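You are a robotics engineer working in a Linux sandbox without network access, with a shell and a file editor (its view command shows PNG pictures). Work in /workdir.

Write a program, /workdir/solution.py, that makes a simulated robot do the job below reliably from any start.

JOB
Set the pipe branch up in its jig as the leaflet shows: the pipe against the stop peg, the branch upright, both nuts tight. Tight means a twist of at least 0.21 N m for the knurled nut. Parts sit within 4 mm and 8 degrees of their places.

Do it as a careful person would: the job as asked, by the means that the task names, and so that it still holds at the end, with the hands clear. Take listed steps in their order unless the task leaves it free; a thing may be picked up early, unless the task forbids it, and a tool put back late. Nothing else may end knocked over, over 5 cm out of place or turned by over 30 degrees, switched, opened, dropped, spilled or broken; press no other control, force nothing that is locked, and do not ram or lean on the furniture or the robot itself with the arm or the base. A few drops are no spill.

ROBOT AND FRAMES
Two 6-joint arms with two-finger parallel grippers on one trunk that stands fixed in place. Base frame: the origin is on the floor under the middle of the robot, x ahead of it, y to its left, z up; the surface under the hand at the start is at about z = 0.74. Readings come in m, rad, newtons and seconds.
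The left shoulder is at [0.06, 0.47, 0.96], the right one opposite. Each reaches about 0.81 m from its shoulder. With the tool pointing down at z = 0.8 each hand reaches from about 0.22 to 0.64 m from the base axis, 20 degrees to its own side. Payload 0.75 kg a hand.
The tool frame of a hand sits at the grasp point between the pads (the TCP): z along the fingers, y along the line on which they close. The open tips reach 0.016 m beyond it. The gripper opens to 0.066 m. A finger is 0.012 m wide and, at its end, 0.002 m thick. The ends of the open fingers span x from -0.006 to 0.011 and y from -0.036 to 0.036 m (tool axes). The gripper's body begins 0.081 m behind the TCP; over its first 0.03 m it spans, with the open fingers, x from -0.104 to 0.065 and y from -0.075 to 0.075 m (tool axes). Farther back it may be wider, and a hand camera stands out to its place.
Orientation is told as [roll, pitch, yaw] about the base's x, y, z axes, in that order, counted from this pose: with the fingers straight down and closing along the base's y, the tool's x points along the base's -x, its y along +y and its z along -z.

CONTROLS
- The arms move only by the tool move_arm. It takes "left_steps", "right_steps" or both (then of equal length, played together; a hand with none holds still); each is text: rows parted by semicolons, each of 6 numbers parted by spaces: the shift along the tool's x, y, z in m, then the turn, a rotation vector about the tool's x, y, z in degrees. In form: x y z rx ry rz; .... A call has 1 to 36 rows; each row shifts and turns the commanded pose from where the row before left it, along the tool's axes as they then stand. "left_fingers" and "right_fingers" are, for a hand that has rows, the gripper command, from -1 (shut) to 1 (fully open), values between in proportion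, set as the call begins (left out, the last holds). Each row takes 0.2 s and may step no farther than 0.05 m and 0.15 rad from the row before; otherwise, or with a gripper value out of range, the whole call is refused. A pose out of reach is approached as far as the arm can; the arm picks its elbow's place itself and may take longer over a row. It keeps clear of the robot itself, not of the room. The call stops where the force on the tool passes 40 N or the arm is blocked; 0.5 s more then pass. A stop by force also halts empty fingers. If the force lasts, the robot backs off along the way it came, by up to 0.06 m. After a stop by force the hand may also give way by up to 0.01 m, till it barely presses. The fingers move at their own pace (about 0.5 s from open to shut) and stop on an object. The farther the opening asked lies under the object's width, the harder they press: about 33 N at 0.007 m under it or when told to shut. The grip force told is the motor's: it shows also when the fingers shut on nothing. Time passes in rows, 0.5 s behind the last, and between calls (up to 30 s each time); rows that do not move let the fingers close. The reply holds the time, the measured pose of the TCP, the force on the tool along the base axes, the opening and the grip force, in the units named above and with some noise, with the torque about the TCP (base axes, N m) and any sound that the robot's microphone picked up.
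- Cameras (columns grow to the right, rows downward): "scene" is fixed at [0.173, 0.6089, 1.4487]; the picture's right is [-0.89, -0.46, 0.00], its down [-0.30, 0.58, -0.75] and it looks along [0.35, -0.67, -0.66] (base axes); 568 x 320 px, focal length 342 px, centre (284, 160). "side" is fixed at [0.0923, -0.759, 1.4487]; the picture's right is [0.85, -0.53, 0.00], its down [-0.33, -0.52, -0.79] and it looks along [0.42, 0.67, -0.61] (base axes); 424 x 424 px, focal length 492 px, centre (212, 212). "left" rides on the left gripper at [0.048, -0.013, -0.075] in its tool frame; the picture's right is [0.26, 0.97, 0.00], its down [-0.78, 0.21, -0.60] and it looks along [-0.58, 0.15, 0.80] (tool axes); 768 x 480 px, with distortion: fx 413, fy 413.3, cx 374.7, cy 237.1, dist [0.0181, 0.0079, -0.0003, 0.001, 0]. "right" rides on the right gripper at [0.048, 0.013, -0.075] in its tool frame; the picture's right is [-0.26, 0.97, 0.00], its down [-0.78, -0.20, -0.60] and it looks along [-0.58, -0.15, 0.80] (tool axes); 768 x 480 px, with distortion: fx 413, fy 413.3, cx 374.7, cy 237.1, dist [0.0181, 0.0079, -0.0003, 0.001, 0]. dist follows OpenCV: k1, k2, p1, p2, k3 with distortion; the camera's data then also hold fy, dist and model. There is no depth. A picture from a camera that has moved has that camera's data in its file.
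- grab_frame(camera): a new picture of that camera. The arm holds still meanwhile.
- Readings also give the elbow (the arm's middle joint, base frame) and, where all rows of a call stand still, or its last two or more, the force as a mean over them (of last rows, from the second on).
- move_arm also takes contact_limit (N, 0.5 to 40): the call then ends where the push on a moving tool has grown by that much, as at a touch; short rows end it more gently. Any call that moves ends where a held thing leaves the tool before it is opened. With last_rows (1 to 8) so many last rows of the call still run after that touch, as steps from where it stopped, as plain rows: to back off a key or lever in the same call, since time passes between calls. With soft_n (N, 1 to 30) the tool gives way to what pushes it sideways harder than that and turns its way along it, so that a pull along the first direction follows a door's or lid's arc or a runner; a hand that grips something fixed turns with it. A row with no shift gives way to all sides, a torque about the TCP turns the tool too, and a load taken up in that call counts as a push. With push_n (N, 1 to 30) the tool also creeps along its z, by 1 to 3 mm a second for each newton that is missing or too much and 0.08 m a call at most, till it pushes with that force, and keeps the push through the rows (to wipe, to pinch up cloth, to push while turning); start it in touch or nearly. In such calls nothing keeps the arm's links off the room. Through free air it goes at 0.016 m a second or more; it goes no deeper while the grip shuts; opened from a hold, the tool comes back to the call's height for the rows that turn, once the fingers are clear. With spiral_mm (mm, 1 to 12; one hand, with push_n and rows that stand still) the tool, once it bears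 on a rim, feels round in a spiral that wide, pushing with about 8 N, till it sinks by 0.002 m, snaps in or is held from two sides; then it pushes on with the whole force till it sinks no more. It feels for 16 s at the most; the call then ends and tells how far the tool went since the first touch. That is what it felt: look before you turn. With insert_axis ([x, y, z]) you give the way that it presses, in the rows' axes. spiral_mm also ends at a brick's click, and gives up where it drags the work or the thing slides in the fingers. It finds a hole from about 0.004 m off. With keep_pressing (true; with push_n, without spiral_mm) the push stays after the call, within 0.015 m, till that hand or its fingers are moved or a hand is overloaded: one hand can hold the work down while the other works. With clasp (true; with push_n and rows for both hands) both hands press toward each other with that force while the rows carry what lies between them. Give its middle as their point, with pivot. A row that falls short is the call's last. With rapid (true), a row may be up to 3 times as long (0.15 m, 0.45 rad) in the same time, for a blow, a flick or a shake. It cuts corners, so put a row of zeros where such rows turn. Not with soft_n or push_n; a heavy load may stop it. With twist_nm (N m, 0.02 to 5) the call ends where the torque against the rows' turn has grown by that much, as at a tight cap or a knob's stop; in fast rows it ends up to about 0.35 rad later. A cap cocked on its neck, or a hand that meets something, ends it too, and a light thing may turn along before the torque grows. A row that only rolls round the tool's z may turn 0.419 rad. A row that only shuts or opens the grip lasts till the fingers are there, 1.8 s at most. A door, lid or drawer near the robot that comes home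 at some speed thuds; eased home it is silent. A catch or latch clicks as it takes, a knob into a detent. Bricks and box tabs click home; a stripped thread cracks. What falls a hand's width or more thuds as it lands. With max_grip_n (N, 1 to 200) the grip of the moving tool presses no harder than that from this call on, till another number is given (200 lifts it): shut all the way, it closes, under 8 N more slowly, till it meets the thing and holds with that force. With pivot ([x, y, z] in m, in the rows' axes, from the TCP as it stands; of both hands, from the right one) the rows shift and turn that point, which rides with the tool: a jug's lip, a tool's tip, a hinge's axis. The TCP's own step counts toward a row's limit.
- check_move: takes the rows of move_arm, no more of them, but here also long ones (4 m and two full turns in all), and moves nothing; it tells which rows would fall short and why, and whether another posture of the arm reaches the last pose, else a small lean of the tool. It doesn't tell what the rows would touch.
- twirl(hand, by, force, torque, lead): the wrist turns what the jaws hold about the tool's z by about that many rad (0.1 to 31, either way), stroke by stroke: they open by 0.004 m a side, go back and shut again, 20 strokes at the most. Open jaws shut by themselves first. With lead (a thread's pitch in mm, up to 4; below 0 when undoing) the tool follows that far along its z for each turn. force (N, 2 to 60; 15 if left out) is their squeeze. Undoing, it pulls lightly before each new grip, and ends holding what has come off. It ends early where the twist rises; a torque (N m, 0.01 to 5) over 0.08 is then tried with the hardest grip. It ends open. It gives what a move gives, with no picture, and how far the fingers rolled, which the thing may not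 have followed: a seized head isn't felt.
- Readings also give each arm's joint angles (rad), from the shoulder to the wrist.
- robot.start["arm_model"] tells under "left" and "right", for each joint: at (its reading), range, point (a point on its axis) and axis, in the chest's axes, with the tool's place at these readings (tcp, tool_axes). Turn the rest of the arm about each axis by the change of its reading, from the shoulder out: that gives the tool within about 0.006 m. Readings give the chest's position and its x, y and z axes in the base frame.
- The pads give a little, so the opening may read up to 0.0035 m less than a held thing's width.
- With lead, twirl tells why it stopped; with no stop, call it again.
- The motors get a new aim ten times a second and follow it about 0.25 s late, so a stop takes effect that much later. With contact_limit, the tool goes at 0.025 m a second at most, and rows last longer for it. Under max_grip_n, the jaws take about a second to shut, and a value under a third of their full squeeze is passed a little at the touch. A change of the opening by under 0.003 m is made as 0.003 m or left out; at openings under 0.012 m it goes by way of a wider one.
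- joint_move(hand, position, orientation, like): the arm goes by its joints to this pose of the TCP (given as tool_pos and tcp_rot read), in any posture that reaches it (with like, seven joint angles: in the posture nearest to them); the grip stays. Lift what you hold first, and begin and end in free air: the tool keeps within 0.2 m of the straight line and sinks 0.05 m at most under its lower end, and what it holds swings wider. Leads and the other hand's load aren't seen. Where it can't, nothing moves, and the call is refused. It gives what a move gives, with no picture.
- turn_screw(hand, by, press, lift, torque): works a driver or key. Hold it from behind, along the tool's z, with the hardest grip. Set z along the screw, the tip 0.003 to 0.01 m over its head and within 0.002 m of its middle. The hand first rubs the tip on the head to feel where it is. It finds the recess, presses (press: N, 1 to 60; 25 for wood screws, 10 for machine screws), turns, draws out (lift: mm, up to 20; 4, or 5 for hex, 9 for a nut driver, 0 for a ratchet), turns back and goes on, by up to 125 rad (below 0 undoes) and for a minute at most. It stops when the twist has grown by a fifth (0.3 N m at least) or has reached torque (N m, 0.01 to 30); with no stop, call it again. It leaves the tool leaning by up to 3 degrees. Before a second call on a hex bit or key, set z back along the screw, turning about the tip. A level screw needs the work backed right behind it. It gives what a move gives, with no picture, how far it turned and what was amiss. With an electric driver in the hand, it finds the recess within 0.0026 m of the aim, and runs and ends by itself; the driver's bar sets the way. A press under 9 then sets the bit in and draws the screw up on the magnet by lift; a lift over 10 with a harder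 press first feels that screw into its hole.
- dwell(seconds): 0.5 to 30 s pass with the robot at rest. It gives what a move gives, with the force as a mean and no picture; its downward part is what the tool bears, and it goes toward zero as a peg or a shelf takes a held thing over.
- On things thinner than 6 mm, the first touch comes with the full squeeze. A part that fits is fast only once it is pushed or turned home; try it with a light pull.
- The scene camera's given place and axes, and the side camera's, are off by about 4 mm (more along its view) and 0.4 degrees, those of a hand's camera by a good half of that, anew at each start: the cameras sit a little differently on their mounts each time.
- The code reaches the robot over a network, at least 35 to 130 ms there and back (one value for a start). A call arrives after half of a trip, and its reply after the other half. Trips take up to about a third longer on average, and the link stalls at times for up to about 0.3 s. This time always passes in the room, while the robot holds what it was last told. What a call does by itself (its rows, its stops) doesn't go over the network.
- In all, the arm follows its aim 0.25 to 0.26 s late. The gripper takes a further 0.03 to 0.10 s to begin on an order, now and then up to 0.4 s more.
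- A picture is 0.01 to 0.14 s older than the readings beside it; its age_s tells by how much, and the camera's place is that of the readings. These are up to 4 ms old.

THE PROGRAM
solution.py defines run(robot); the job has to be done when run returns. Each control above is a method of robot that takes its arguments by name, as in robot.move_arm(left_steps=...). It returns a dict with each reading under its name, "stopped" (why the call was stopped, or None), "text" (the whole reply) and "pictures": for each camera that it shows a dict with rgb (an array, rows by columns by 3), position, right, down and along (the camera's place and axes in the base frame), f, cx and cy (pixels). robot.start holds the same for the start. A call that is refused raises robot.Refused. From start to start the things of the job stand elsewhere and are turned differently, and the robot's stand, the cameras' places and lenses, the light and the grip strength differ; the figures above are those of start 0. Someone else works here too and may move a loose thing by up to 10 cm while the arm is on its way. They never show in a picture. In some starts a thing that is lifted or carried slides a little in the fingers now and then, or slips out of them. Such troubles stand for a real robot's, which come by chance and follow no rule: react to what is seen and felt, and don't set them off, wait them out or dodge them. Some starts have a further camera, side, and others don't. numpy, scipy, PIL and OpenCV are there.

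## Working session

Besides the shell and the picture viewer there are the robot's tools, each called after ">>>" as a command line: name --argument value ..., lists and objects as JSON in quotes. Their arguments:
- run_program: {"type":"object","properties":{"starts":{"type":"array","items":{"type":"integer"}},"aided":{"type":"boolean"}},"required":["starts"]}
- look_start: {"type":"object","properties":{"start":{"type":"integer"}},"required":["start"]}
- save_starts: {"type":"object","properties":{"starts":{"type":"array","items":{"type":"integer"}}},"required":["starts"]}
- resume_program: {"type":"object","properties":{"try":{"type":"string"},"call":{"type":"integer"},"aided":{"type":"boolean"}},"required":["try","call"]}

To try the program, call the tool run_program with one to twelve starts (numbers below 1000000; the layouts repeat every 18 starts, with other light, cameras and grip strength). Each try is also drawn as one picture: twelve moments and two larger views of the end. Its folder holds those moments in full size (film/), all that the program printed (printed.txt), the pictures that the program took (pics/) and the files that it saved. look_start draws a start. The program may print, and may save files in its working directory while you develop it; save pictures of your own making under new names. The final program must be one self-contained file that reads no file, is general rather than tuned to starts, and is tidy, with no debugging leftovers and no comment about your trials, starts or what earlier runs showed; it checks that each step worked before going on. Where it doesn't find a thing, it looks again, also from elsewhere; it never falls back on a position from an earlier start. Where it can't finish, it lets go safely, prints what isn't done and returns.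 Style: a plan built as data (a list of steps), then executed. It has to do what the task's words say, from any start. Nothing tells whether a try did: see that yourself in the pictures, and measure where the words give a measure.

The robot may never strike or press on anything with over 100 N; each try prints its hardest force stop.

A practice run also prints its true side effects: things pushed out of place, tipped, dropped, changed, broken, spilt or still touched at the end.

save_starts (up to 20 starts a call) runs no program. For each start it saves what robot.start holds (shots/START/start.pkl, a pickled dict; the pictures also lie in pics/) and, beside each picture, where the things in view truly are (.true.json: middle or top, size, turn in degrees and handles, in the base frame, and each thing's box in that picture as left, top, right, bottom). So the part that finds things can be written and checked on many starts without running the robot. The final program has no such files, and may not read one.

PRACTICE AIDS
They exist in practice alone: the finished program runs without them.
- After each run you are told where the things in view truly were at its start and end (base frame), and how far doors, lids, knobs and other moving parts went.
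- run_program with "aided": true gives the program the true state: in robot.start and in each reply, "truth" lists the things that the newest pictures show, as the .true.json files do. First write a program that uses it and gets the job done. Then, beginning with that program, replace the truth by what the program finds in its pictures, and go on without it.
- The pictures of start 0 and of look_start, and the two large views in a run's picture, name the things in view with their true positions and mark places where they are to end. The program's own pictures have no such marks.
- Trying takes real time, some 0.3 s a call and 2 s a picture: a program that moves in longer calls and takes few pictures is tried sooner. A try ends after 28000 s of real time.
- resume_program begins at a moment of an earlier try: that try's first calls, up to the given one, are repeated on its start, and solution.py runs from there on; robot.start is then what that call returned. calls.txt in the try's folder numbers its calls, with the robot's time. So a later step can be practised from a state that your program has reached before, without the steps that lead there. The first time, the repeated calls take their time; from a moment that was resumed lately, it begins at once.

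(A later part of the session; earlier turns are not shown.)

```bash
cd /workdir; cat src/40_arm* src/50_search*
```

```text
# ---------------------------------------------------------------- the arms

UPPER_ARM, ELBOW_BEND, FOREARM, HAND = 0.30585, 11.227 * DEG, 0.3, 0.1998
SHOULDER = np.array([0.06, 0.47, 0.96])
TOOL_DOWN = pose(np.diag([-1.0, 1.0, -1.0]))
JOINTS_LOW = np.array([-0.9, -1.2, 0.52, -2.6, 0.17, -2.97])
JOINTS_HIGH = np.array([1.9, 1.19, 2.75, 2.6, 2.1, 2.97])
OFFSET_SPREAD = np.array([1.0, 0.6, 0.6, 2.5, 1.3, 4.5]) * DEG
SLACK = doubt(0.6, 0.15, at_mm(z=-100))
# Forces on the tool that the joints' friction alone does not explain: a light push, a firm one, and a block.
LIGHT, FIRM, BLOCKED = 5.5, 16, np.array([24, 24, 12])
# Near full stretch a small move of the elbow needs the shoulder to turn back through its wide band of friction.
ALL_JOINTS, BUT_ELBOW = [0, 1, 2, 3, 4, 5], [0, 1, 3, 4, 5]


class Trouble(Exception):
    """Something did not go as planned."""


def burdens(q, mass):
    """Measures of how hard the arm's weight and a load of so many kg pull on the shoulder and on the elbow."""
    _, shoulder, elbow, forearm, wrist, _ = np.moveaxis(q, -1, 0)
    slope = shoulder + elbow
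    upper, fore = UPPER_ARM * np.sin(shoulder + ELBOW_BEND), FOREARM * np.sin(slope)
    hand = HAND * (np.cos(wrist) * np.sin(slope) + np.sin(wrist) * np.cos(forearm) * np.cos(slope))
    return upper + 0.56 * fore + 0.19 * hand + 0.69 * mass * (upper + fore + hand), mass * (fore + hand)


def reserve(q, mass):
    """By how much more the shoulder's command may lead it in a lift before its motor has no more to give."""
    return 0.063 - 0.092 * burdens(q, mass)[0]


class Arm:
    """One arm. Its joints are told as they read, its poses as they truly are in the world."""

    def __init__(self, robot, name, belief, base):
        self.robot, self.name, self.belief, self.base = robot, name, belief, base
        self.sign = 1 if name == "right" else -1
        self.shoulder = SHOULDER * [1, -self.sign, 1]
        self.offsets = belief.add(np.zeros(6), np.diag(OFFSET_SPREAD ** 2))
        self.slack = belief.add(np.eye(4), SLACK)
        self.joints = None
        self.read(robot.start)
        self.command, self.aim = self.joints, self.told      # what it was last told, in its joints and as a pose
        self.told_mount = inverse(self.told) @ Picture(robot.start["pictures"][name]).told
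        self.mount = belief.add(self.told_mount, doubt([2, 2, 3.5], 0.25))
        self.wood = None            # the colour of the table in its camera
        self.calibrated = False
        self.load = None            # the part that the fingers hold, ...
        self.width = WIDEST         # ... and its width between them

    # kinematics

    def frames(self, q):
        """The frames of the six joints and of the tool, in the base frame."""
        s = self.sign
        waist = shift(*self.shoulder) @ rot_z(s * q[0])
        elbow = waist @ rot_y(q[1] + ELBOW_BEND) @ shift(z=UPPER_ARM) @ rot_y(q[2] - ELBOW_BEND - np.pi / 2)
        wrist = elbow @ shift(FOREARM) @ rot_x(s * q[3])
        tool = wrist @ rot_y(q[4]) @ rot_x(s * q[5]) @ shift(HAND) @ rot_y(np.pi / 2)
        return waist, elbow, wrist, tool

    def forward(self, q):
        return self.frames(q)[-1]

    def jacobian(self, q):
        """The step of the tool, in its own frame, for a small turn of each joint."""
        waist, elbow, wrist, tool = self.frames(q)
        axes = ((waist, 5, self.sign), (waist, 4, 1), (elbow, 4, 1), (wrist, 3, self.sign), (wrist, 4, 1),
                (tool, 5, self.sign))
        return np.array([sign * adjoint(inverse(tool) @ frame)[:, k] for frame, k, sign in axes]).T

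    def backward(self, tools):
        """The joints that put the tool at these poses in the base frame; NaN out of reach."""
        rot = tools[..., :3, :3]
        x, y, z = np.moveaxis(tools[..., :3, 3] - HAND * rot[..., 2] - self.shoulder, -1, 0)
        cosine = (x * x + y * y + z * z - UPPER_ARM ** 2 - FOREARM ** 2) / (2 * UPPER_ARM * FOREARM)
        bend = np.arccos(np.where(abs(cosine) <= 1, cosine, np.nan))
        waist = np.arctan2(y, x)
        upper = np.arctan2(np.hypot(x, y), z) - np.arctan2(FOREARM * np.sin(bend), UPPER_ARM + FOREARM * cosine)
        slope = upper + bend
        along = np.stack([np.sin(slope) * np.cos(waist), np.sin(slope) * np.sin(waist), np.cos(slope)], -1)
        aside = np.stack([-np.sin(waist), np.cos(waist), 0 * waist], -1)
        n = np.stack([along, aside, np.cross(along, aside)], -2) @ rot
        return np.stack([self.sign * waist, upper - ELBOW_BEND, bend + ELBOW_BEND,
                         self.sign * np.arctan2(n[..., 1, 2], -n[..., 2, 2]), np.arccos(np.clip(n[..., 0, 2], -1, 1)),
                         self.sign * np.arctan2(n[..., 0, 1], -n[..., 0, 0])], -1)

    def joints_for(self, hands):
        return self.backward(inverse(self.base.value) @ hands @ inverse(self.slack.value)) - self.offsets.value

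    def hand_at(self, joints):
        return self.base.value @ self.forward(joints + self.offsets.value) @ self.slack.value

    @property
    def hand(self):
        return self.hand_at(self.joints)

    def outwards(self, point):
        """The level way from the shoulder to a point of the world."""
        return (point - carry(self.base.value, self.shoulder)) * [1, 1, 0]

    def room(self, hands):
        """How far the joints stay inside their working range at these poses; below zero outside."""
        q = self.joints_for(hands)
        return np.nan_to_num(np.minimum(q - JOINTS_LOW, JOINTS_HIGH - q).min(-1), nan=-1)

    @property
    def mass(self):
        return self.load.kind.mass if self.load else 0.0

    def leads(self, q):
        """How far each joint's command leads it while it turns down, and up, against friction and gravity."""
        shoulder, elbow = burdens(q, self.mass)
        return 1e-3 * np.array([[-3, -13 - 92 * shoulder, -14.5 - 27 * elbow, -3.5, -5, -3.5],
                                [3, 7 - 31 * shoulder, 0.5 - 27 * elbow, 4, 4, 4.5]])

    # readings

    def read(self, reply):
        key = self.name + "_"
        rot = Rotation.from_euler("xyz", reply[key + "tcp_rot"]).as_matrix()
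        self.told = pose(rot, reply[key + "tool_pos"]) @ TOOL_DOWN
        self.opening = reply[key + "gripper_width"]
        self.force = np.array(reply[key + "force"])
        self.moment = np.array(reply[key + "moment"])
        self.arrive(np.delete(reply[key + "joint angles"], 2))

    @property
    def gripping(self):
        return -5 * MM < self.opening - self.width < 3 * MM

    @property
    def holding(self):
        return self.load is not None and self.gripping

    def arrive(self, joints):
        """Takes on a new posture, in which less is known of the arm's slack."""
        if self.joints is not None:
            kept = np.exp(-np.sqrt(np.abs(joints - self.joints).max() / 0.3))
            self.slack.value = nudge(kept * step_of(self.slack.value))
            self.belief.fade(self.slack, kept, (1 - kept ** 2) * SLACK)
        self.joints = joints

    # motion

    def send(self, path, fingers=None, **options):
        """Commands a path of joints, a row for each; returns why it was stopped, if it was."""
        if fingers is not None:
            options[self.name + "_fingers"] = float(np.clip(2 * fingers / WIDEST - 1, -1, 1))
        for first in range(0, len(path), 36):
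            rows, aim = [], self.aim
            for command in path[first:first + 36]:
                step = step_of(inverse(aim) @ self.forward(command))
                row = np.r_[step[:3].round(4), (step[3:] / DEG).round(2)]
                aim = aim @ nudge(row * [1, 1, 1, DEG, DEG, DEG])
                rows.append(" ".join(f"{value:.4f}" for value in row))
            try:
                reply = self.robot.move_arm(**{self.name + "_steps": "; ".join(rows)}, **options)
            except self.robot.Refused as refusal:
                return str(refusal)
            stopped = self.accept(reply, command, aim)
            if stopped:
                self.settle()
                return stopped
        return None

    def order(self, command):
        """Commands a nearby posture outright, free of the small errors that rows add up."""
        aim = self.forward(command)
        angles = Rotation.from_matrix((aim @ TOOL_DOWN)[:3, :3]).as_euler("xyz")
        reply = self.robot.joint_move(hand=self.name, position=aim[:3, 3].tolist(), orientation=angles.tolist(),
                                      like=np.insert(command, 2, 0).tolist())
        return self.accept(reply, command, aim)

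    def accept(self, reply, command, aim):
        self.read(reply)
        stopped = reply["stopped"]
        if not stopped and ("out of reach" in reply["text"] or (self.told - aim)[2, 3] > 0.03):
            stopped = "it does not get where it is told to"
        self.command, self.aim = (self.joints, self.told) if stopped else (command, aim)
        return stopped

    def settle(self):
        """Gives the arm a known command that keeps it where it is."""
        with suppress(self.robot.Refused):
            self.order(self.joints + self.leads(self.joints).mean(0))

    def check(self, stopped):
        if stopped:
            raise Trouble(f"the {self.name} arm was stopped: {stopped}")

    def move(self, path, **options):
        self.check(self.send(path, **options))

    def set_fingers(self, opening):
        self.move([self.command] * 4, fingers=opening)

    @property
    def lag(self):
        """From the tool to where it is commanded to be."""
        return (self.aim - self.told)[:3, 3]

    # long moves

    def commands_for(self, path):
        """The commands that lead the joints along a path."""
        if np.isnan(path).any():
            raise Trouble("the way is out of reach")
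        commands = [self.command]
        lead, moved = self.command - self.joints, np.zeros(6)
        for before, joints in zip([self.joints, *path], path):
            moved = np.clip(moved + joints - before, -0.005, 0.005)
            down, up = self.leads(joints)
            lead = np.where(moved > 0.003, up, np.where(moved < -0.003, down, np.clip(lead, down, up)))
            commands.append(joints + lead)
        return np.array(commands)

    def rows_for(self, a, b, pace):
        step = step_of(inverse(self.forward(a)) @ self.forward(b))
        return max(np.linalg.norm(step[:3]) / pace, np.linalg.norm(step[3:]) / min(0.13, 6 * pace + 0.02),
                   np.abs(b - a).max() / 0.2, (a - b)[1] / max(2 * reserve(a - self.leads(a)[0], self.mass), 0.006))

    def paced(self, path, pace):
        """Rows for a path of the joints that start and stop softly, at a pace in metres a row."""
        commands = self.commands_for(path)
        length = np.r_[0, np.cumsum([self.rows_for(a, b, pace) + 1e-6 for a, b in zip(commands, commands[1:])])]
        count = int(length[-1] + 2.7)
        steps = np.minimum(np.minimum(np.arange(1, count + 1), np.arange(count, 0, -1) - 0.3) / 2, 1)
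        marks = np.cumsum(steps) / steps.sum() * length[-1]
        return np.array([np.interp(marks, length, column) for column in commands.T]).T

    def path_through(self, stops):
        """Straight in the joints from each posture to the next."""
        return np.vstack([np.linspace(a, b, int(np.abs(b - a).max() / 0.04) + 5)[1:]
                          for a, b in zip([self.joints, *stops], stops)])

    def swing(self, stops, **options):
        self.move(self.paced(self.path_through(stops), 0.035), **options)

    def glide(self, goal, pace=0.015):
        """Takes the hand straight to a pose."""
        start = self.hand
        step = step_of(inverse(start) @ goal)
        count = int(max(np.linalg.norm(step[:3]) / 0.004, np.linalg.norm(step[3:]) / 0.03)) + 1
        hands = np.array([start @ nudge(step * (k + 1) / count) for k in range(count)])
        self.move(self.paced(self.joints_for(hands), pace))

    def lift(self, height, pace=0.01):
        goal = shift(z=height) @ self.hand
        for _ in range(3):
            self.glide(goal, pace)
            if (goal - self.hand)[2, 3] < 0.35 * height:
                return
        raise Trouble(f"the {self.name} arm cannot lift its load")

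    def circle(self, hand, axis, first, last, fingers, pace=0.015, **options):
        """Sets the fingers, then takes a pose of the hand round an upright axis from one angle to another."""
        angles = np.linspace(first, last, int(abs(last - first) / 0.04) + 2)[1:]
        path = self.paced(self.joints_for(np.array([about(axis, angle) @ hand for angle in angles])), pace)
        return self.send(np.vstack([self.command, self.command, path]), fingers, **options)

    def hover(self, goal, height, aside=np.zeros(3)):
        """Takes the hand so far above and aside of a nearby pose that it can get there without the elbow."""
        joints = self.joints_for(goal) - self.dip(height) + self.turns_for(PINCH[:3, 3], aside)
        try:
            stopped = self.order(self.commands_for([joints])[-1])
        except self.robot.Refused:
            stopped = self.send(self.paced([joints], 0.01))
        self.check(stopped)

    # small moves, of a point key that is given in the hand's frame

    def slope(self, key):
        """How the point shifts and the hand turns in the world for a small turn of each joint."""
        return adjoint(pose(self.hand[:3, :3]) @ shift(*-key)) @ self.jacobian(self.joints + self.offsets.value)

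    def turns_for(self, key, way, twist=np.zeros(3), joints=BUT_ELBOW):
        """The turns of some joints that shift the point that way, and twist the hand as far as they can."""
        weights, turns = np.repeat([1, 0.03], 3), np.zeros(6)
        turns[joints] = np.linalg.lstsq(weights[:, None] * self.slope(key)[:, joints], weights * np.r_[way, twist])[0]
        return turns

    def dip(self, depth):
        """The turn of the shoulder that lowers the hand so far."""
        return np.eye(6)[1] * depth / np.hypot(*(self.told[:3, 3] - self.shoulder)[:2])

    def miss(self, goal, key, twisting=False):
        """How far the hand is aside of a pose and above it, and the turns that would leave only a dip to it.

        Unless twisting, they mend no more of the hand's attitude than a heading that has strayed.
        """
        hand = self.hand
        twist = step_of(goal @ inverse(hand))[3:]
        if not twisting:
            twist = (twist - np.clip(twist, -0.7 * DEG, 0.7 * DEG)) * UP
        turns = self.turns_for(key, carry(goal, key) - carry(hand, key), twist)
        height, turns[1] = turns[1] / self.dip(1)[1], 0
        return np.linalg.norm(self.slope(key)[:2] @ turns), height, turns

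    def inch(self, turns):
        """Turns the joints' command slowly."""
        step = self.jacobian(self.joints) @ turns
        count = int(max(np.linalg.norm(step[:3]) / (1.2 * MM), np.linalg.norm(step[3:]) / 0.006)) + 1
        self.move(np.linspace(self.command, self.command + turns, count + 1)[1:])

    def lower(self, depth, turns):
        """Dips the hand while other joints turn, first taking up what the shoulder's friction would swallow."""
        idle = (self.joints + self.leads(self.joints)[1] - self.command)[1] - 0.008
        self.inch(turns + self.dip(depth) + np.eye(6)[1] * max(idle, 0) * (depth > 0))

    def push(self, key, way, joints=BUT_ELBOW):
        self.inch(self.turns_for(key, way, joints=joints))

    def stir(self, key, radius):
        """Takes the command once round a level circle, and back to its middle."""
        angles = np.linspace(0, 2.5 * np.pi, 21)[1:]
        reach = radius * np.minimum(np.minimum(np.arange(1, 21), np.arange(19, -1, -1)) / 3, 1)
        self.move([self.command + self.turns_for(key, carry(rot_z(a), (r, 0, 0))) for r, a in zip(reach, angles)])

    def creep(self, goal, key, within, above=0.0):
        """Lines the hand up over a pose and lowers it till it is so far above, in small steps."""
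        free_lag = self.lag
        for count in range(16):
            aside, height, turns = self.miss(goal, key, count < 2)
            height -= above
            held_back = np.hypot(*(self.lag - free_lag)[:2]) > 8 * MM
            if (aside < within or held_back) and height < within + 0.3 * above + 0.4 * MM:
                return
            if (np.r_[np.abs(self.force[:2]), self.force[2]] > BLOCKED).any():
                raise Trouble(f"something is in the way of the {self.name} hand")
            on_line = aside < 2 * within + 0.25 * height
            depth = np.clip(0.7 * height + 0.3 * MM, 0, 6 * MM) * on_line
            self.lower(depth, 0.85 * turns * (aside > 0.7 * within))


# ---------------------------------------------------------------- finding things by their colour

# Colours are told against the table's wood, as Picture.colours gives them.
HUES = {"wood": (0, 0), "orange": (0.56, -0.55), "red": (0.9, 0.28), "grey": (-0.16, 0.3), "brass": (0.07, -0.42),
        "blue": (-0.6, 0.74), "brown": (0.15, -0.06)}
TINTS = {"orange": ("orange", -3, 3), "red": ("red", -3, 3), "brass": ("brass", -3, 3), "blue": ("blue", -3, 3),
         "grey": ("grey", -3, 0.25), "dark": ("grey", -3, -0.2), "light": ("grey", -0.55, 3), "wood": ("wood", -3, 3)}
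WORK_AREA = np.array([[-0.29, -0.54], [0.33, 0.48]])


def wood_colour(views):
    pictures = [view.picture for view in views]
    colours = np.vstack([p.colours[::4, ::4][p.open_view[::4, ::4] > 0] for p in pictures]).astype(np.float32)
    return np.median(colours[(colours[:, 0] - colours[:, 1] > 0.25) & (colours[:, 2] > 3.7)], axis=0)


def tinted(view, tint):
    """How far each pixel of a view has a tint."""
    hue, darkest, lightest = TINTS[tint]
    colours = view.picture.colours - view.arm.wood
    near = {name: 1 / ((colours[..., 0] - a) ** 2 + (colours[..., 1] - b) ** 2 + 0.003) ** 3
            for name, (a, b) in HUES.items()}
    shade = np.clip(np.minimum(colours[..., 2] - darkest, lightest - colours[..., 2]) / 0.3 + 0.5, 0, 1)
    return near[hue] / sum(near.values()) * shade


class Stain:
    """How much of a tint a set of views shows at points of the world, but for known bodies."""

    def __init__(self, views, tint, known=(), trim=1):
        self.views, self.masks = views, []
        for view in views:
            seen = view.picture.open_view.copy()
            for shape, at in known:
                pixels = view.picture.project(carry(inverse(view.camera) @ at, shape.skin))
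                if pixels.min() > -1e4:
                    outline = cv2.convexHull(np.rint(pixels).astype(np.int32))
                    cv2.fillConvexPoly(seen, outline, 0)
                    cv2.polylines(seen, [outline], True, 0, 9)
            mask = cv2.erode(tinted(view, tint), np.ones((trim, trim), np.uint8))
            self.masks.append(np.dstack([mask * seen, seen]).astype(np.float32))

    def counts(self, points):
        """For each point, how many views show the tint there and how many show the point at all."""
        total = 0
        for view, mask in zip(self.views, self.masks):
            pixels = view.picture.project(carry(inverse(view.camera), points)).astype(np.float32)
            total = total + cv2.remap(mask, pixels, None, cv2.INTER_NEAREST)
        return total[..., 0], total[..., 1]

    def share(self, points):
        showing, seen = self.counts(points)
        return showing / (seen + 0.2)


def laid(spots, points):
    """The points as they lie at each of the spots (x, y, heading)."""
    c, s = np.cos(spots[:, 2:]), np.sin(spots[:, 2:])
    x, y, z = points.T
    return np.stack([spots[:, :1] + c * x - s * y, spots[:, 1:2] + s * x + c * y, z + 0 * c], -1)


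def climb(score, spots, reach, count):
    """Takes the best spots that lie apart and improves each by trial; returns them with their scores."""
    rng = np.random.default_rng(0)
    picked = []
    for spot in spots[np.argsort(-score(spots))[:300]]:
        if len(picked) < count and all(np.hypot(*(spot - other)[:2]) > 2.5 * reach[0] for other in picked):
            picked.append(spot)
    picked = np.array(picked)
    for width in (1, 0.7, 0.5, 0.3, 0.2):
        trials = picked[:, None] + width * np.vstack([np.zeros(3), rng.normal(size=(24, 3))]) * reach
        scores = score(trials.reshape(-1, 3)).reshape(len(picked), -1)
        picked = trials[np.arange(len(picked)), scores.argmax(1)]
    return picked, scores.max(1)


def plate_step(view):
    """The step that lays the jig's plate over the blue patch in a view, and how well it then covers it."""
    stain = Stain([view], "blue")
    top = JIG.skin[np.abs(JIG.skin[:, 2] - PLATE_TOP * MM) < 1.5 * MM]
    top = some(top, 250)

    def score(spots):
        blue, seen = stain.counts(laid(spots, top))
        return (2 * blue - seen).mean(1)

    spots = np.random.default_rng(0).uniform(-1, 1, (3000, 3)) * [0.15, 0.2, 0.25]
    spots, scores = climb(score, spots, np.array([0.012, 0.012, 0.08]), 4)
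    x, y, angle = spots[scores.argmax()]
    return np.array([x, y, 0, 0, 0, angle]), scores.max()


def table_grid(area, step):
    return np.stack(np.meshgrid(*(np.arange(a, b, step) for a, b in area.T), indexing="ij"), -1)


def filling(stain, kind, rest, spots):
    """How well the tint fills a part, resting like this at each of the spots, and ends round it."""
    inside, halo = some(carry(rest, kind.shape.skin), 60), carry(rest, kind.shape.halo)
    halo = some(halo[halo[:, 2] > inside[:, 2].min()], 60)
    return stain.share(laid(spots, inside)).mean(1) - stain.share(laid(spots, halo)).mean(1)


def likely_poses(stain, kind, rest, area, count):
    """Poses in the area, with their scores, at which a part that rests like this would explain the tint."""
    middle = carry(rest, kind.shape.middle)
    cells = table_grid(area, 6 * MM)
    cells = some(cells[stain.share(np.dstack([cells, np.full(cells.shape[:2], middle[2])])) > 0.4], 500)
    if not len(cells):
        return []
    headings = np.arange(1 if lean(rest) % np.pi < 0.1 and np.ptp(kind.shape.box[:, :2], axis=0).std() < MM else 12)
    spots = np.array([(*(cell - carry(rot_z(a), middle)[:2]), a) for cell in cells for a in headings * 30 * DEG])
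    reach = np.array([0.005, 0.005, 0.15 * (len(headings) > 1)])
    spots, scores = climb(partial(filling, stain, kind, rest), spots, reach, count)
    return [(value, shift(x, y) @ rot_z(angle) @ rest) for (x, y, angle), value in zip(spots, scores)]


# ---------------------------------------------------------------- what stands on the table

MAP_AREA = np.array([[-0.36, -0.66], [0.45, 0.6]])
CELL = 3 * MM
CELLS = table_grid(MAP_AREA, CELL)


class Ground:
    """A map of how high things stand on the table."""

    def __init__(self, heights):
        self.heights, self.widened = heights.astype(np.float32), {}

    @staticmethod
    def cells(points):
        index = np.rint((points[..., :2] - MAP_AREA[0]) / CELL).astype(int)
        return tuple(np.clip(index[..., k], 0, CELLS.shape[k] - 1) for k in (0, 1))

    @classmethod
    def of_bodies(cls, bodies):
        heights = np.zeros(CELLS.shape[:2])
        for shape, at in bodies:
            points = carry(at, shape.skin)
            np.maximum.at(heights, cls.cells(points), points[:, 2])
        return cls(heights)

    @classmethod
    def of_views(cls, views, known, top=0.27):
        """Whatever is not table in any view is taken to stand there, as high as that goes on."""
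        bare = Stain(views, "wood", known, trim=5)
        heights = np.zeros(CELLS.shape[:2])
        standing = np.ones(heights.shape, bool)
        for z in np.r_[np.arange(0.002, 0.06, 0.005), np.arange(0.06, top, 0.015)]:
            if not standing.any():
                break
            points = np.c_[CELLS[standing], np.full(standing.sum(), z)]
            points = np.resize(points, (len(points) // 1000 + 1, 1000, 3))
            free, seen = (c.ravel()[:standing.sum()] for c in bare.counts(points))
            standing[standing] = (free < 0.5 + 0.1 * seen) & (seen > (0.5 if z < 0.1 else -1))
            heights[standing] = z
        return cls(cv2.medianBlur(heights.astype(np.float32), 3))

    def wider(self, margin):
        if margin not in self.widened:
            size = 2 * round(margin / CELL) + 1
            self.widened[margin] = cv2.dilate(self.heights, cv2.getStructuringElement(cv2.MORPH_ELLIPSE, (size, size)))
        return self.widened[margin]

    def plus(self, other):
        return Ground(np.maximum(self.heights, other.heights))

    def without(self, body):
        return Ground(self.heights * (Ground.of_bodies([body]).wider(12 * MM) == 0))

    def depth(self, points, margin):
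        """How deep the lowest of each row of points lies in the ground, widened by a margin."""
        return (self.wider(margin)[self.cells(points)] - points[..., 2]).max(-1)
```

```bash
cd /workdir; cat src/60_plan* src/70_bench*
```

```text
# ---------------------------------------------------------------- choosing grips

STAND_OFF = 0.07        # how far the hand stands back from a grip when it looks
TRANSFER = 4.0          # the cost of picking a part up and putting it down


def opening_for(width):
    return min(width + 14 * MM, WIDEST)


def placed(poses, points):
    return points @ np.swapaxes(poses[:, :3, :3], 1, 2) + poses[:, None, :3, 3]


def crowding(hands, opening, known, seen):
    """The cost of the hand's nearness to known bodies and to whatever else was seen; infinite for a clash."""
    fingers, body = placed(hands, finger_points(opening)), placed(hands, HAND_POINTS)
    clash = (known.depth(fingers, 3 * MM) > -1.2 * MM) | (known.depth(body, 9 * MM) > -5 * MM)
    cost = np.where(clash, np.inf, 0)
    for ground, points, margin, above, weight in ((known, fingers, 6, 1, 1), (known, body, 21, 20, 1.5),
                                                  (seen, fingers, 0, 0, 3), (seen, fingers, 6, 0, 1),
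                                                  (seen, body, 9, 5, 3), (seen, body, 21, 20, 1)):
        cost += weight * np.clip((ground.depth(points, margin * MM) / MM + above) / (above + 10), 0, 1.5)
    return cost


def hand_costs(arm, hands, opening, mass, known, seen, rise, back=STAND_OFF):
    """What it costs to grip with the hand at each pose, from where it also has to rise and back off."""
    cost = np.full(len(hands), np.inf)
    tilt, roll = np.arccos(np.clip(-hands[:, 2, 2], -1, 1)), np.abs(np.arcsin(np.clip(hands[:, 2, 1], -1, 1)))
    open_ = np.flatnonzero((tilt < 58 * DEG) & (roll < 36 * DEG))
    hands = hands[open_]
    room = np.min([arm.room(h) for h in (hands, hands @ shift(z=-back), shift(z=rise) @ hands)], axis=0)
    open_, hands, room = open_[room > 0], hands[room > 0], room[room > 0]
    if len(open_):
        joints = arm.joints_for(hands)
        cost[open_] = ((tilt[open_] / (40 * DEG)) ** 2 + (roll[open_] / (22 * DEG)) ** 2
                       + 2 * np.clip(1 - room / 0.25, 0, 1) ** 2 + 0.15 * np.abs(joints[:, 5])
                       + 400 * np.maximum(0.016 - reserve(joints, mass), 0) + crowding(hands, opening, known, seen))
    return cost


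@dataclass
class Halt:
    """A pose at which a part may be picked up or put down, and what is round it."""
    at: np.ndarray
    known: Ground
    seen: Ground
    rise: float = 0.04
    sweep: int = 0          # through how many twins the hand has to turn on from there, clockwise
    cost: float = 0.0

    def grip_costs(self, arm, kind):
        """Costs by twin and grip."""
        hands = self.at @ kind.twins[:, None] @ kind.grips

        def costs(*clearances):
            out = np.empty(hands.shape[:2])
            for width in set(kind.widths):
                these = kind.widths == width
                out[:, these] = hand_costs(arm, hands[:, these].reshape(-1, 4, 4), opening_for(width), kind.mass,
                                           self.known, self.seen, *clearances).reshape(len(hands), -1)
            return out

        turning = costs(0.01, 0) if self.sweep else None
        worst = np.max([costs(self.rise)] + [np.roll(turning, k + 1, axis=0) for k in range(self.sweep)], axis=0)
        return worst + kind.costs / 2 + self.cost


@dataclass
class Transfer:
    """One arm takes a part by a grip, given in the part's frame, from one halt to another, where it lies at goal."""
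    arm: Arm
    grip: np.ndarray
    width: float
    start: Halt
    end: Halt
    goal: np.ndarray
    cost: float
    final: bool


def first_transfer(arms, kind, start, ends, between=(), shunned=(), direct=True):
    """The first move of the cheapest way from the halt start to one of the halts ends; None if there is no way."""
    halts, count = [*ends, *between], len(ends)
    taking = np.array([start.grip_costs(arm, kind) for arm in arms])
    giving = np.array([[halt.grip_costs(arm, kind) for arm in arms] for halt in halts], np.float32)
    for hand in shunned:
        apart = np.abs(start.at @ kind.twins[:, None] @ kind.grips - hand)
        taking += 2 * ((apart[..., :3, :3].max((2, 3)) < 0.3) & (apart[..., :3, 3].max(2) < 8 * MM))
    costs = giving.min(2)
    remaining = np.where(np.arange(len(halts)) < count, 0, np.inf)
    for _ in range(6):
        onward = (remaining[:, None, None] + costs).min(0)
        remaining[count:] = TRANSFER + (costs[count:] + onward).min((1, 2), initial=np.inf)
    remaining[:count] = 0 if direct else np.inf
    total = taking.min(1) + costs + remaining[:, None, None]
    if np.isinf(total.min()):
        return None
    halt, arm, grip = np.unravel_index(total.argmin(), total.shape)
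    taken, given = (kind.twins[c[arm, :, grip].argmin()] for c in (taking, giving[halt]))
    return Transfer(arms[arm], taken @ kind.grips[grip], kind.widths[grip], start, halts[halt],
                    halts[halt].at @ given @ inverse(taken), float(total.min()), final=halt < count)


def best_push(arm, kind, start):
    """The cost, the first pose of the shut hand and the shift of a push that turns a long part outwards."""
    out, (length, width) = arm.outwards(start.at[:3, 3]), kind.shape.box[1, :2]
    along, aside = (start.at[:3, k] * np.sign(start.at[:3, k] @ out) * [1, 1, 0] for k in (0, 1))
    poses = np.array([at_mm(z=1.8 + 5.3 * np.sin(t)) @ rot_z(np.arctan2(out[1], out[0]) + b) @ rot_y(-t) @ TOOL_DOWN
                      for t, b in np.array(list(product(range(0, 50, 3), range(-40, 41, 10)))) * DEG]) @ inverse(TIP)
    pushes = []
    for end, depth in product((1, -1), (30, 20)):
        hands = shift(*start.at[:3, 3] * [1, 1, 0] + end * (0.7 * length * along - (width + 12 * MM) * aside)) @ poses
        way = shift(*end * (depth + 7) * MM * aside)
        costs = sum(hand_costs(arm, h, 0, 0, start.known, start.seen, 0.02) for h in (hands, way @ hands))
        costs -= 4 * end * hands[:, :3, 2] @ aside + 0.3 * depth
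        pushes.append((costs.min(), hands[costs.argmin()], way))
    return min(pushes, key=lambda push: push[0])


# ---------------------------------------------------------------- the bench: getting about and finding things

TABLE_HEIGHT = 0.74
# Points of the table, in the base frame, that the left hand looks at; the right takes their mirror images.
SURVEY = [(0.36, 0.2), (0.33, 0.0), (0.55, 0.0), (0.62, 0.2), (0.58, 0.42), (0.42, 0.45), (0.28, 0.38)]
SIGHT = unit(np.array([0, -0.27, 1]))       # a line of sight that the fingers leave free, in the camera's frame
SHELF_FRONT, SHELF_TOP = 0.175, 0.115       # the robot's own shelf, ahead of its middle and above the table
MOUNT_RADIUS = 0.22                         # how far from its shoulder an arm's own mount may be taken for a part
FRONT = np.array([[0.29, -0.35], [0.42, 0.35]])     # the strip, in the base frame, where parts are handed over


class GiveUp(Exception):
    """The job cannot be finished."""


class Part:
    """A part with its place on the jig, and what is believed of its pose: in the world, or in the hand."""

    def __init__(self, kind, place, belief):
        self.kind, self.place, self.guess = kind, place, belief.add(np.eye(4), doubt(1, 1))
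        self.holder = None
        self.found = False

    @property
    def at(self):
        return self.guess.value if self.holder is None else self.holder.hand @ self.guess.value

    @property
    def body(self):
        return self.kind.shape, self.at


def lying_doubt(kind, at, scale=1.0):
    """How far a part that was spotted by its colour may be from that pose; off the table it may also lean."""
    if kind is PIPE:
        return scale ** 2 * doubt([5, 3, 5], [10, 3, 2])
    level, spin = inverse(at) @ shift(*carry(at, kind.shape.middle)), 20 if kind is SADDLE else 7
    if carry(at, kind.shape.skin)[:, 2].min() > 8 * MM:
        return scale ** 2 * doubt(3, [5, 5, spin], level)
    return scale ** 2 * doubt([3, 3, 1], [0.7, 0.7, spin], level)


def rests_at(kind, place):
    """The ways in which a part can lie at a place, on the table or on the jig's plate."""
    on_plate = ((place > JIG.box[0]) & (place < JIG.box[1]))[:2].all()
    return at_mm(z=PLATE_TOP * on_plate) @ kind.rests


def untried(kind, leads, tried, count=3):
    """The first few leads that lie apart from the places tried, to which theirs are added."""
    for lead in leads:
        place = carry(lead, kind.shape.middle)[:2]
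        if count and all(np.linalg.norm(place - other) > 0.025 for other in tried):
            count -= 1
            tried.append(place)
            yield lead


class Bench:
    """Both arms, and what they have seen of the table."""

    def __init__(self, robot):
        self.robot, self.belief = robot, Belief()
        self.base = self.belief.add(shift(-0.5, 0.02, -TABLE_HEIGHT), doubt([50, 60, 3], [0.3, 0.3, 2]))
        self.arms = [Arm(robot, name, self.belief, self.base) for name in ("right", "left")]
        self.active = None
        self.fitted = []            # the parts that sit in the jig
        self.overview = []          # the views of the last survey
        self.tried = {}             # for each kind, the places of the leads from it that have been followed
        self.claimed = []           # the bodies of the parts that were found in it
        self.clutter = Ground.of_bodies([])
        self.jig = Ground.of_bodies(self.bodies())

    def bodies(self, but=None):
        return [(JIG, np.eye(4))] + [part.body for part in self.fitted if part is not but]

    def chart(self):
        """Maps what is known to be in the way: the jig with the parts in it, and the robot's shelf."""
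        shelf = Ground(SHELF_TOP * (CELLS[..., 0] < self.base.value[0, 3] + SHELF_FRONT))
        self.jig = shelf.plus(Ground.of_bodies([(JIG, np.eye(4))] + [(p.kind.shape, p.place) for p in self.fitted]))

    # getting about

    def park(self, arm):
        home = self.base.value @ shift(*arm.shoulder[:2], 1.1) @ shift(0.2) @ TOOL_DOWN
        self.go(arm, home)

    def use(self, arm):
        if self.active not in (None, arm):
            self.park(self.active)
        self.active = arm

    def travel(self, arm, goal, fingers=None):
        self.use(arm)
        self.go(arm, goal, fingers)

    def go(self, arm, goal, fingers=None):
        """Takes the hand to a pose by the lowest way that is clear."""
        ground = self.clutter.plus(self.jig)
        points = [HAND_POINTS, finger_points(arm.opening)]
        if arm.load:
            points.append(carry(arm.load.guess.value, some(arm.load.kind.shape.skin, 150)))
        end = arm.joints_for(goal)
        if np.isnan(end).any():
            raise Trouble("the place is out of reach")
        ways = []
        for height, reach in ((0, 1), (0.1, 0.58), (0.14, 0.57), (0.18, 0.55), (0.24, 0.48), (0.32, 0.35)):
            stops = [q for q in (self.raised(arm, h, height, reach) for h in (arm.hand, goal))
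                     if height and not np.isnan(q).any()] + [end]
            hands = np.array([arm.hand_at(q) for q in (arm.joints, *arm.path_through(stops))])
            swept = placed(hands, np.vstack(points))
            depth = np.array([ground.depth(swept, margin * MM) for margin in (0, 9, 18)])
            gone = np.r_[0, np.cumsum(np.linalg.norm(np.diff(hands[:, :3, 3], axis=0), axis=1))]
            allowed = np.maximum(depth[:, :1] - 0.4 * gone, depth[:, -1:] - 0.4 * (gone[-1] - gone))
            ways.append(((depth - np.maximum(allowed, -0.03)).max(), stops))
            if ways[-1][0] < 4 * MM:
                break
        arm.swing(min(ways, key=lambda way: way[0])[1], fingers=fingers)

    def raised(self, arm, hand, height, reach):
        """The joints with the hand at least so high and its wrist at most so far from the shoulder."""
        hand = shift(z=max(height - hand[2, 3], 0)) @ hand
        out = carry(hand, -HAND * UP) - carry(self.base.value, arm.shoulder)
        excess = np.hypot(*out[:2]) - np.sqrt(max(reach ** 2 - out[2] ** 2, 0.04))
        return arm.joints_for(shift(*-max(excess, 0) * unit(out[:2])) @ hand)

    # looking

    def snap(self, arm):
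        return View(arm, self.robot.grab_frame(camera=arm.name)["pictures"][arm.name])

    def look(self, arm, *parts):
        """Takes a picture and learns from the jig and from these parts; returns their fits."""
        view = self.snap(arm)
        others = [part for part in (*self.fitted, arm.load, *parts) if part]
        view.check_jig([part.body for part in dict.fromkeys(others)])
        return [view.check_part(part, [(JIG, np.eye(4))] + [p.body for p in dict.fromkeys(others) if p is not part], 3)
                for part in parts]

    def viewpoint(self, arm, target, distance, tilt, aside):
        """The pose, nearest to a wanted tilt and bearing, from which the camera looks at a point."""
        spot = carry(arm.mount.value, distance * SIGHT)
        bearing = np.arctan2(*arm.outwards(target)[1::-1])
        choices = np.array(list(product(np.arange(-20, 60, 4), np.arange(-80, 81, 10)))) * DEG
        hands = np.array([shift(*target) @ rot_z(bearing + b) @ rot_y(-t) @ TOOL_DOWN @ shift(*-spot)
                          for t, b in choices])
        points = placed(hands, np.vstack([HAND_POINTS, finger_points(WIDEST)]))
        cost = (np.abs(choices - [tilt, aside]) @ [1, 0.6] + 10 * (arm.room(hands) < 0.04)
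                + 10 * (self.jig.depth(points, 21 * MM) > -0.025)
                + 10 * np.clip(self.clutter.depth(points, 21 * MM) + 0.025, 0, 0.2))
        return hands[cost.argmin()], cost.min()

    def overlook(self, arm, target, distance, tilt, aside):
        hand, cost = self.viewpoint(arm, target, distance, tilt, aside)
        if cost > 10:
            return []
        try:
            self.travel(arm, hand, WIDEST)
        except Trouble:
            return []
        view = self.snap(arm)
        view.check_mount()
        return [view]

    def study(self, target, distance, tilt=10 * DEG, asides=(-35 * DEG, 35 * DEG)):
        """Views of a point from several sides, by the arm that is best placed."""
        arm = min(self.arms, key=lambda a: sum(self.viewpoint(a, target, distance, tilt, b)[1] for b in asides)
                  - 0.5 * (a is self.active))
        views = []
        for aside in asides:
            for view in self.overlook(arm, target, distance, tilt, aside):
                view.check_jig([part.body for part in self.fitted])
                views.append(view)
        return views

    def calibrate(self, views):
        """Learns from views of the jig where one arm's camera truly is; tells whether they then agree."""
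        screens = [part.body for part in self.fitted]
        covers = [plate_step(view.resume())[1] for view in views]
        views = [views[k] for k in np.argsort(covers)[::-1] if covers[k] > 0.25]
        unsure = self.belief.cov.copy()
        for view in views:
            if view.resume().discover_jig(plate_step(view)[0]).good:
                view.check_jig(screens)
        self.belief.cov = unsure
        return sum(view.resume().check_jig(screens).good for view in views) >= max(2, 0.6 * len(views))

    def survey(self, aside=0.0):
        """Looks the whole table over with both hands; tells whether both have found their bearings."""
        self.overview, self.tried, self.claimed = [], {}, []
        for arm in sorted(self.arms, key=lambda a: a is not self.active):
            targets = carry(self.base.value, [(x, -arm.sign * y, TABLE_HEIGHT) for x, y in SURVEY])
            views = [view for target in targets for view in self.overlook(arm, target, 0.43, -20 * DEG, aside)]
            if not arm.calibrated:
                arm.wood = wood_colour(views)
                arm.calibrated = self.calibrate(views)
            self.overview += views
        for view in self.overview:
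            view.resume().check_jig([part.body for part in self.fitted], 3)
        self.clutter = Ground.of_views(self.overview, self.bodies())
        self.chart()
        return all(arm.calibrated for arm in self.arms)

    # finding parts

    @property
    def work_area(self):
        return np.maximum(WORK_AREA, [self.base.value[0, 3] + SHELF_FRONT, -1])

    def leads(self, kind, views, area, rests, claimed=()):
        """Likely poses of a kind of part, the best first."""
        stain = Stain(views, kind.tint, [*claimed, *(part.body for part in self.fitted)])
        found = [lead for rest in rests for lead in likely_poses(stain, kind, rest, area, 10)]
        return [at for score, at in sorted(found, key=lambda lead: -lead[0]) if score > 0.3
                and all(np.linalg.norm(arm.outwards(at[:3, 3])) > MOUNT_RADIUS for arm in self.arms)]

    def shown(self, part, views, least=0.42):
        """Learns from the views where a part is; tells whether they show it."""
        fits = [view.resume().check_part(part, self.bodies(but=part), 2) for view in views]
        fits = [found for found in fits if found.count >= 20]
        return bool(fits) and np.average([f.support for f in fits], weights=[f.count for f in fits]) > least

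    def rivals(self, kind, views, poses, scale, shape=None):
        """How well the views support a part near each of the poses, and the poses to which each view draws it."""
        fits = [[view.resume().try_pose(shape or kind.shape, at, lying_doubt(kind, at, scale), self.bodies())
                 for at in poses] for view in views]
        return (np.array([[f.score for f in row] for row in fits]).sum(0),
                np.array([[view.camera @ f.at for f in row] for view, row in zip(views, fits)]))

    def identify(self, part, views, lead):
        """Fits a part to the views near a lead, lying in any way; tells by how much that way beats the others."""
        kind, middle = part.kind, carry(lead, part.kind.shape.middle)
        area = middle[:2] + np.array([[-0.03], [0.03]])
        poses = [lead] + [at for rest in rests_at(kind, middle) for at in self.leads(kind, views, area, [rest])[:2]]
        scores, drawn = self.rivals(kind, views, poses, 1)
        best = poses[scores.argmax()]
        margin = scores.max() - scores[[abs(lean(at) - lean(best)) > 1 for at in poses]].max(initial=0)
        if kind is PIPE:
            poses = drawn.reshape(-1, 4, 4)
            best, margin = poses[self.rivals(kind, views, poses, 0.3)[0].argmax()], np.inf
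        self.belief.reset(part.guess, best, lying_doubt(kind, best))
        found = self.shown(part, views)
        if len(kind.lookalikes) > 1:
            poses = part.at @ kind.lookalikes
            best = poses[self.rivals(kind, views, poses, 0.7, PIPE_HOLE if kind is PIPE else None)[0].argmax()]
            self.belief.reset(part.guess, best, lying_doubt(kind, best, 0.7))
            found = self.shown(part, views)
        ring = carry(part.at, kind.shape.halo)[None] * [1, 1, 0]
        table, seen = Stain(views, "wood", [*self.bodies(), part.body]).counts(ring)
        return margin if found and (table.sum() > 0.72 * seen.sum() or seen.mean() < 0.3) else None

    def inspect(self, part, lead):
        """Looks closely at a lead, and from lower down if it is in doubt; returns the views if they show the part."""
        shape = part.kind.shape
        views = self.study(carry(lead, shape.middle), max(0.26, 2.7 * shape.radius))
        margin = self.identify(part, views, lead) if views else None
        if margin is not None and margin < 20:
            margin = self.identify(part, views + self.study(carry(part.at, shape.middle), 0.17, 35 * DEG), part.at)
        return None if margin is None else views

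    def surveyed(self, kind, rests):
        """The best leads from the last survey that have not been followed yet."""
        leads = self.leads(kind, self.overview, self.work_area, rests, self.claimed)
        return untried(kind, leads, self.tried.setdefault(kind.name, []))

    def search(self, part):
        """Leads from ever wider searches."""
        kind = part.kind
        if not part.found:
            yield from self.surveyed(kind, kind.rests[:1])
        else:
            middle = carry(part.at, kind.shape.middle) * [1, 1, 0]
            yield part.at
            views = self.study(middle, 0.38, -10 * DEG, np.array([-45, 0, 45]) * DEG)
            for area, rests in ((middle[:2] + np.array([[-0.16], [0.16]]), kind.rests),
                                (JIG.box[:, :2], rests_at(kind, JIG.middle))):
                yield from untried(kind, self.leads(kind, views, area, rests), [])
        for aside in (0, 35 * DEG):
            self.survey(aside)
            yield from self.surveyed(kind, kind.rests)
            yield from self.surveyed(kind, rests_at(kind, JIG.middle))

    def find(self, part):
        """Locates a loose part; returns close views of it."""
        for lead in self.search(part):
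            views = self.inspect(part, lead)
            if views:
                if not part.found:
                    self.claimed.append(part.body)
                part.found = True
                return views
        raise GiveUp(f"no {part.kind.name} is to be seen")
```

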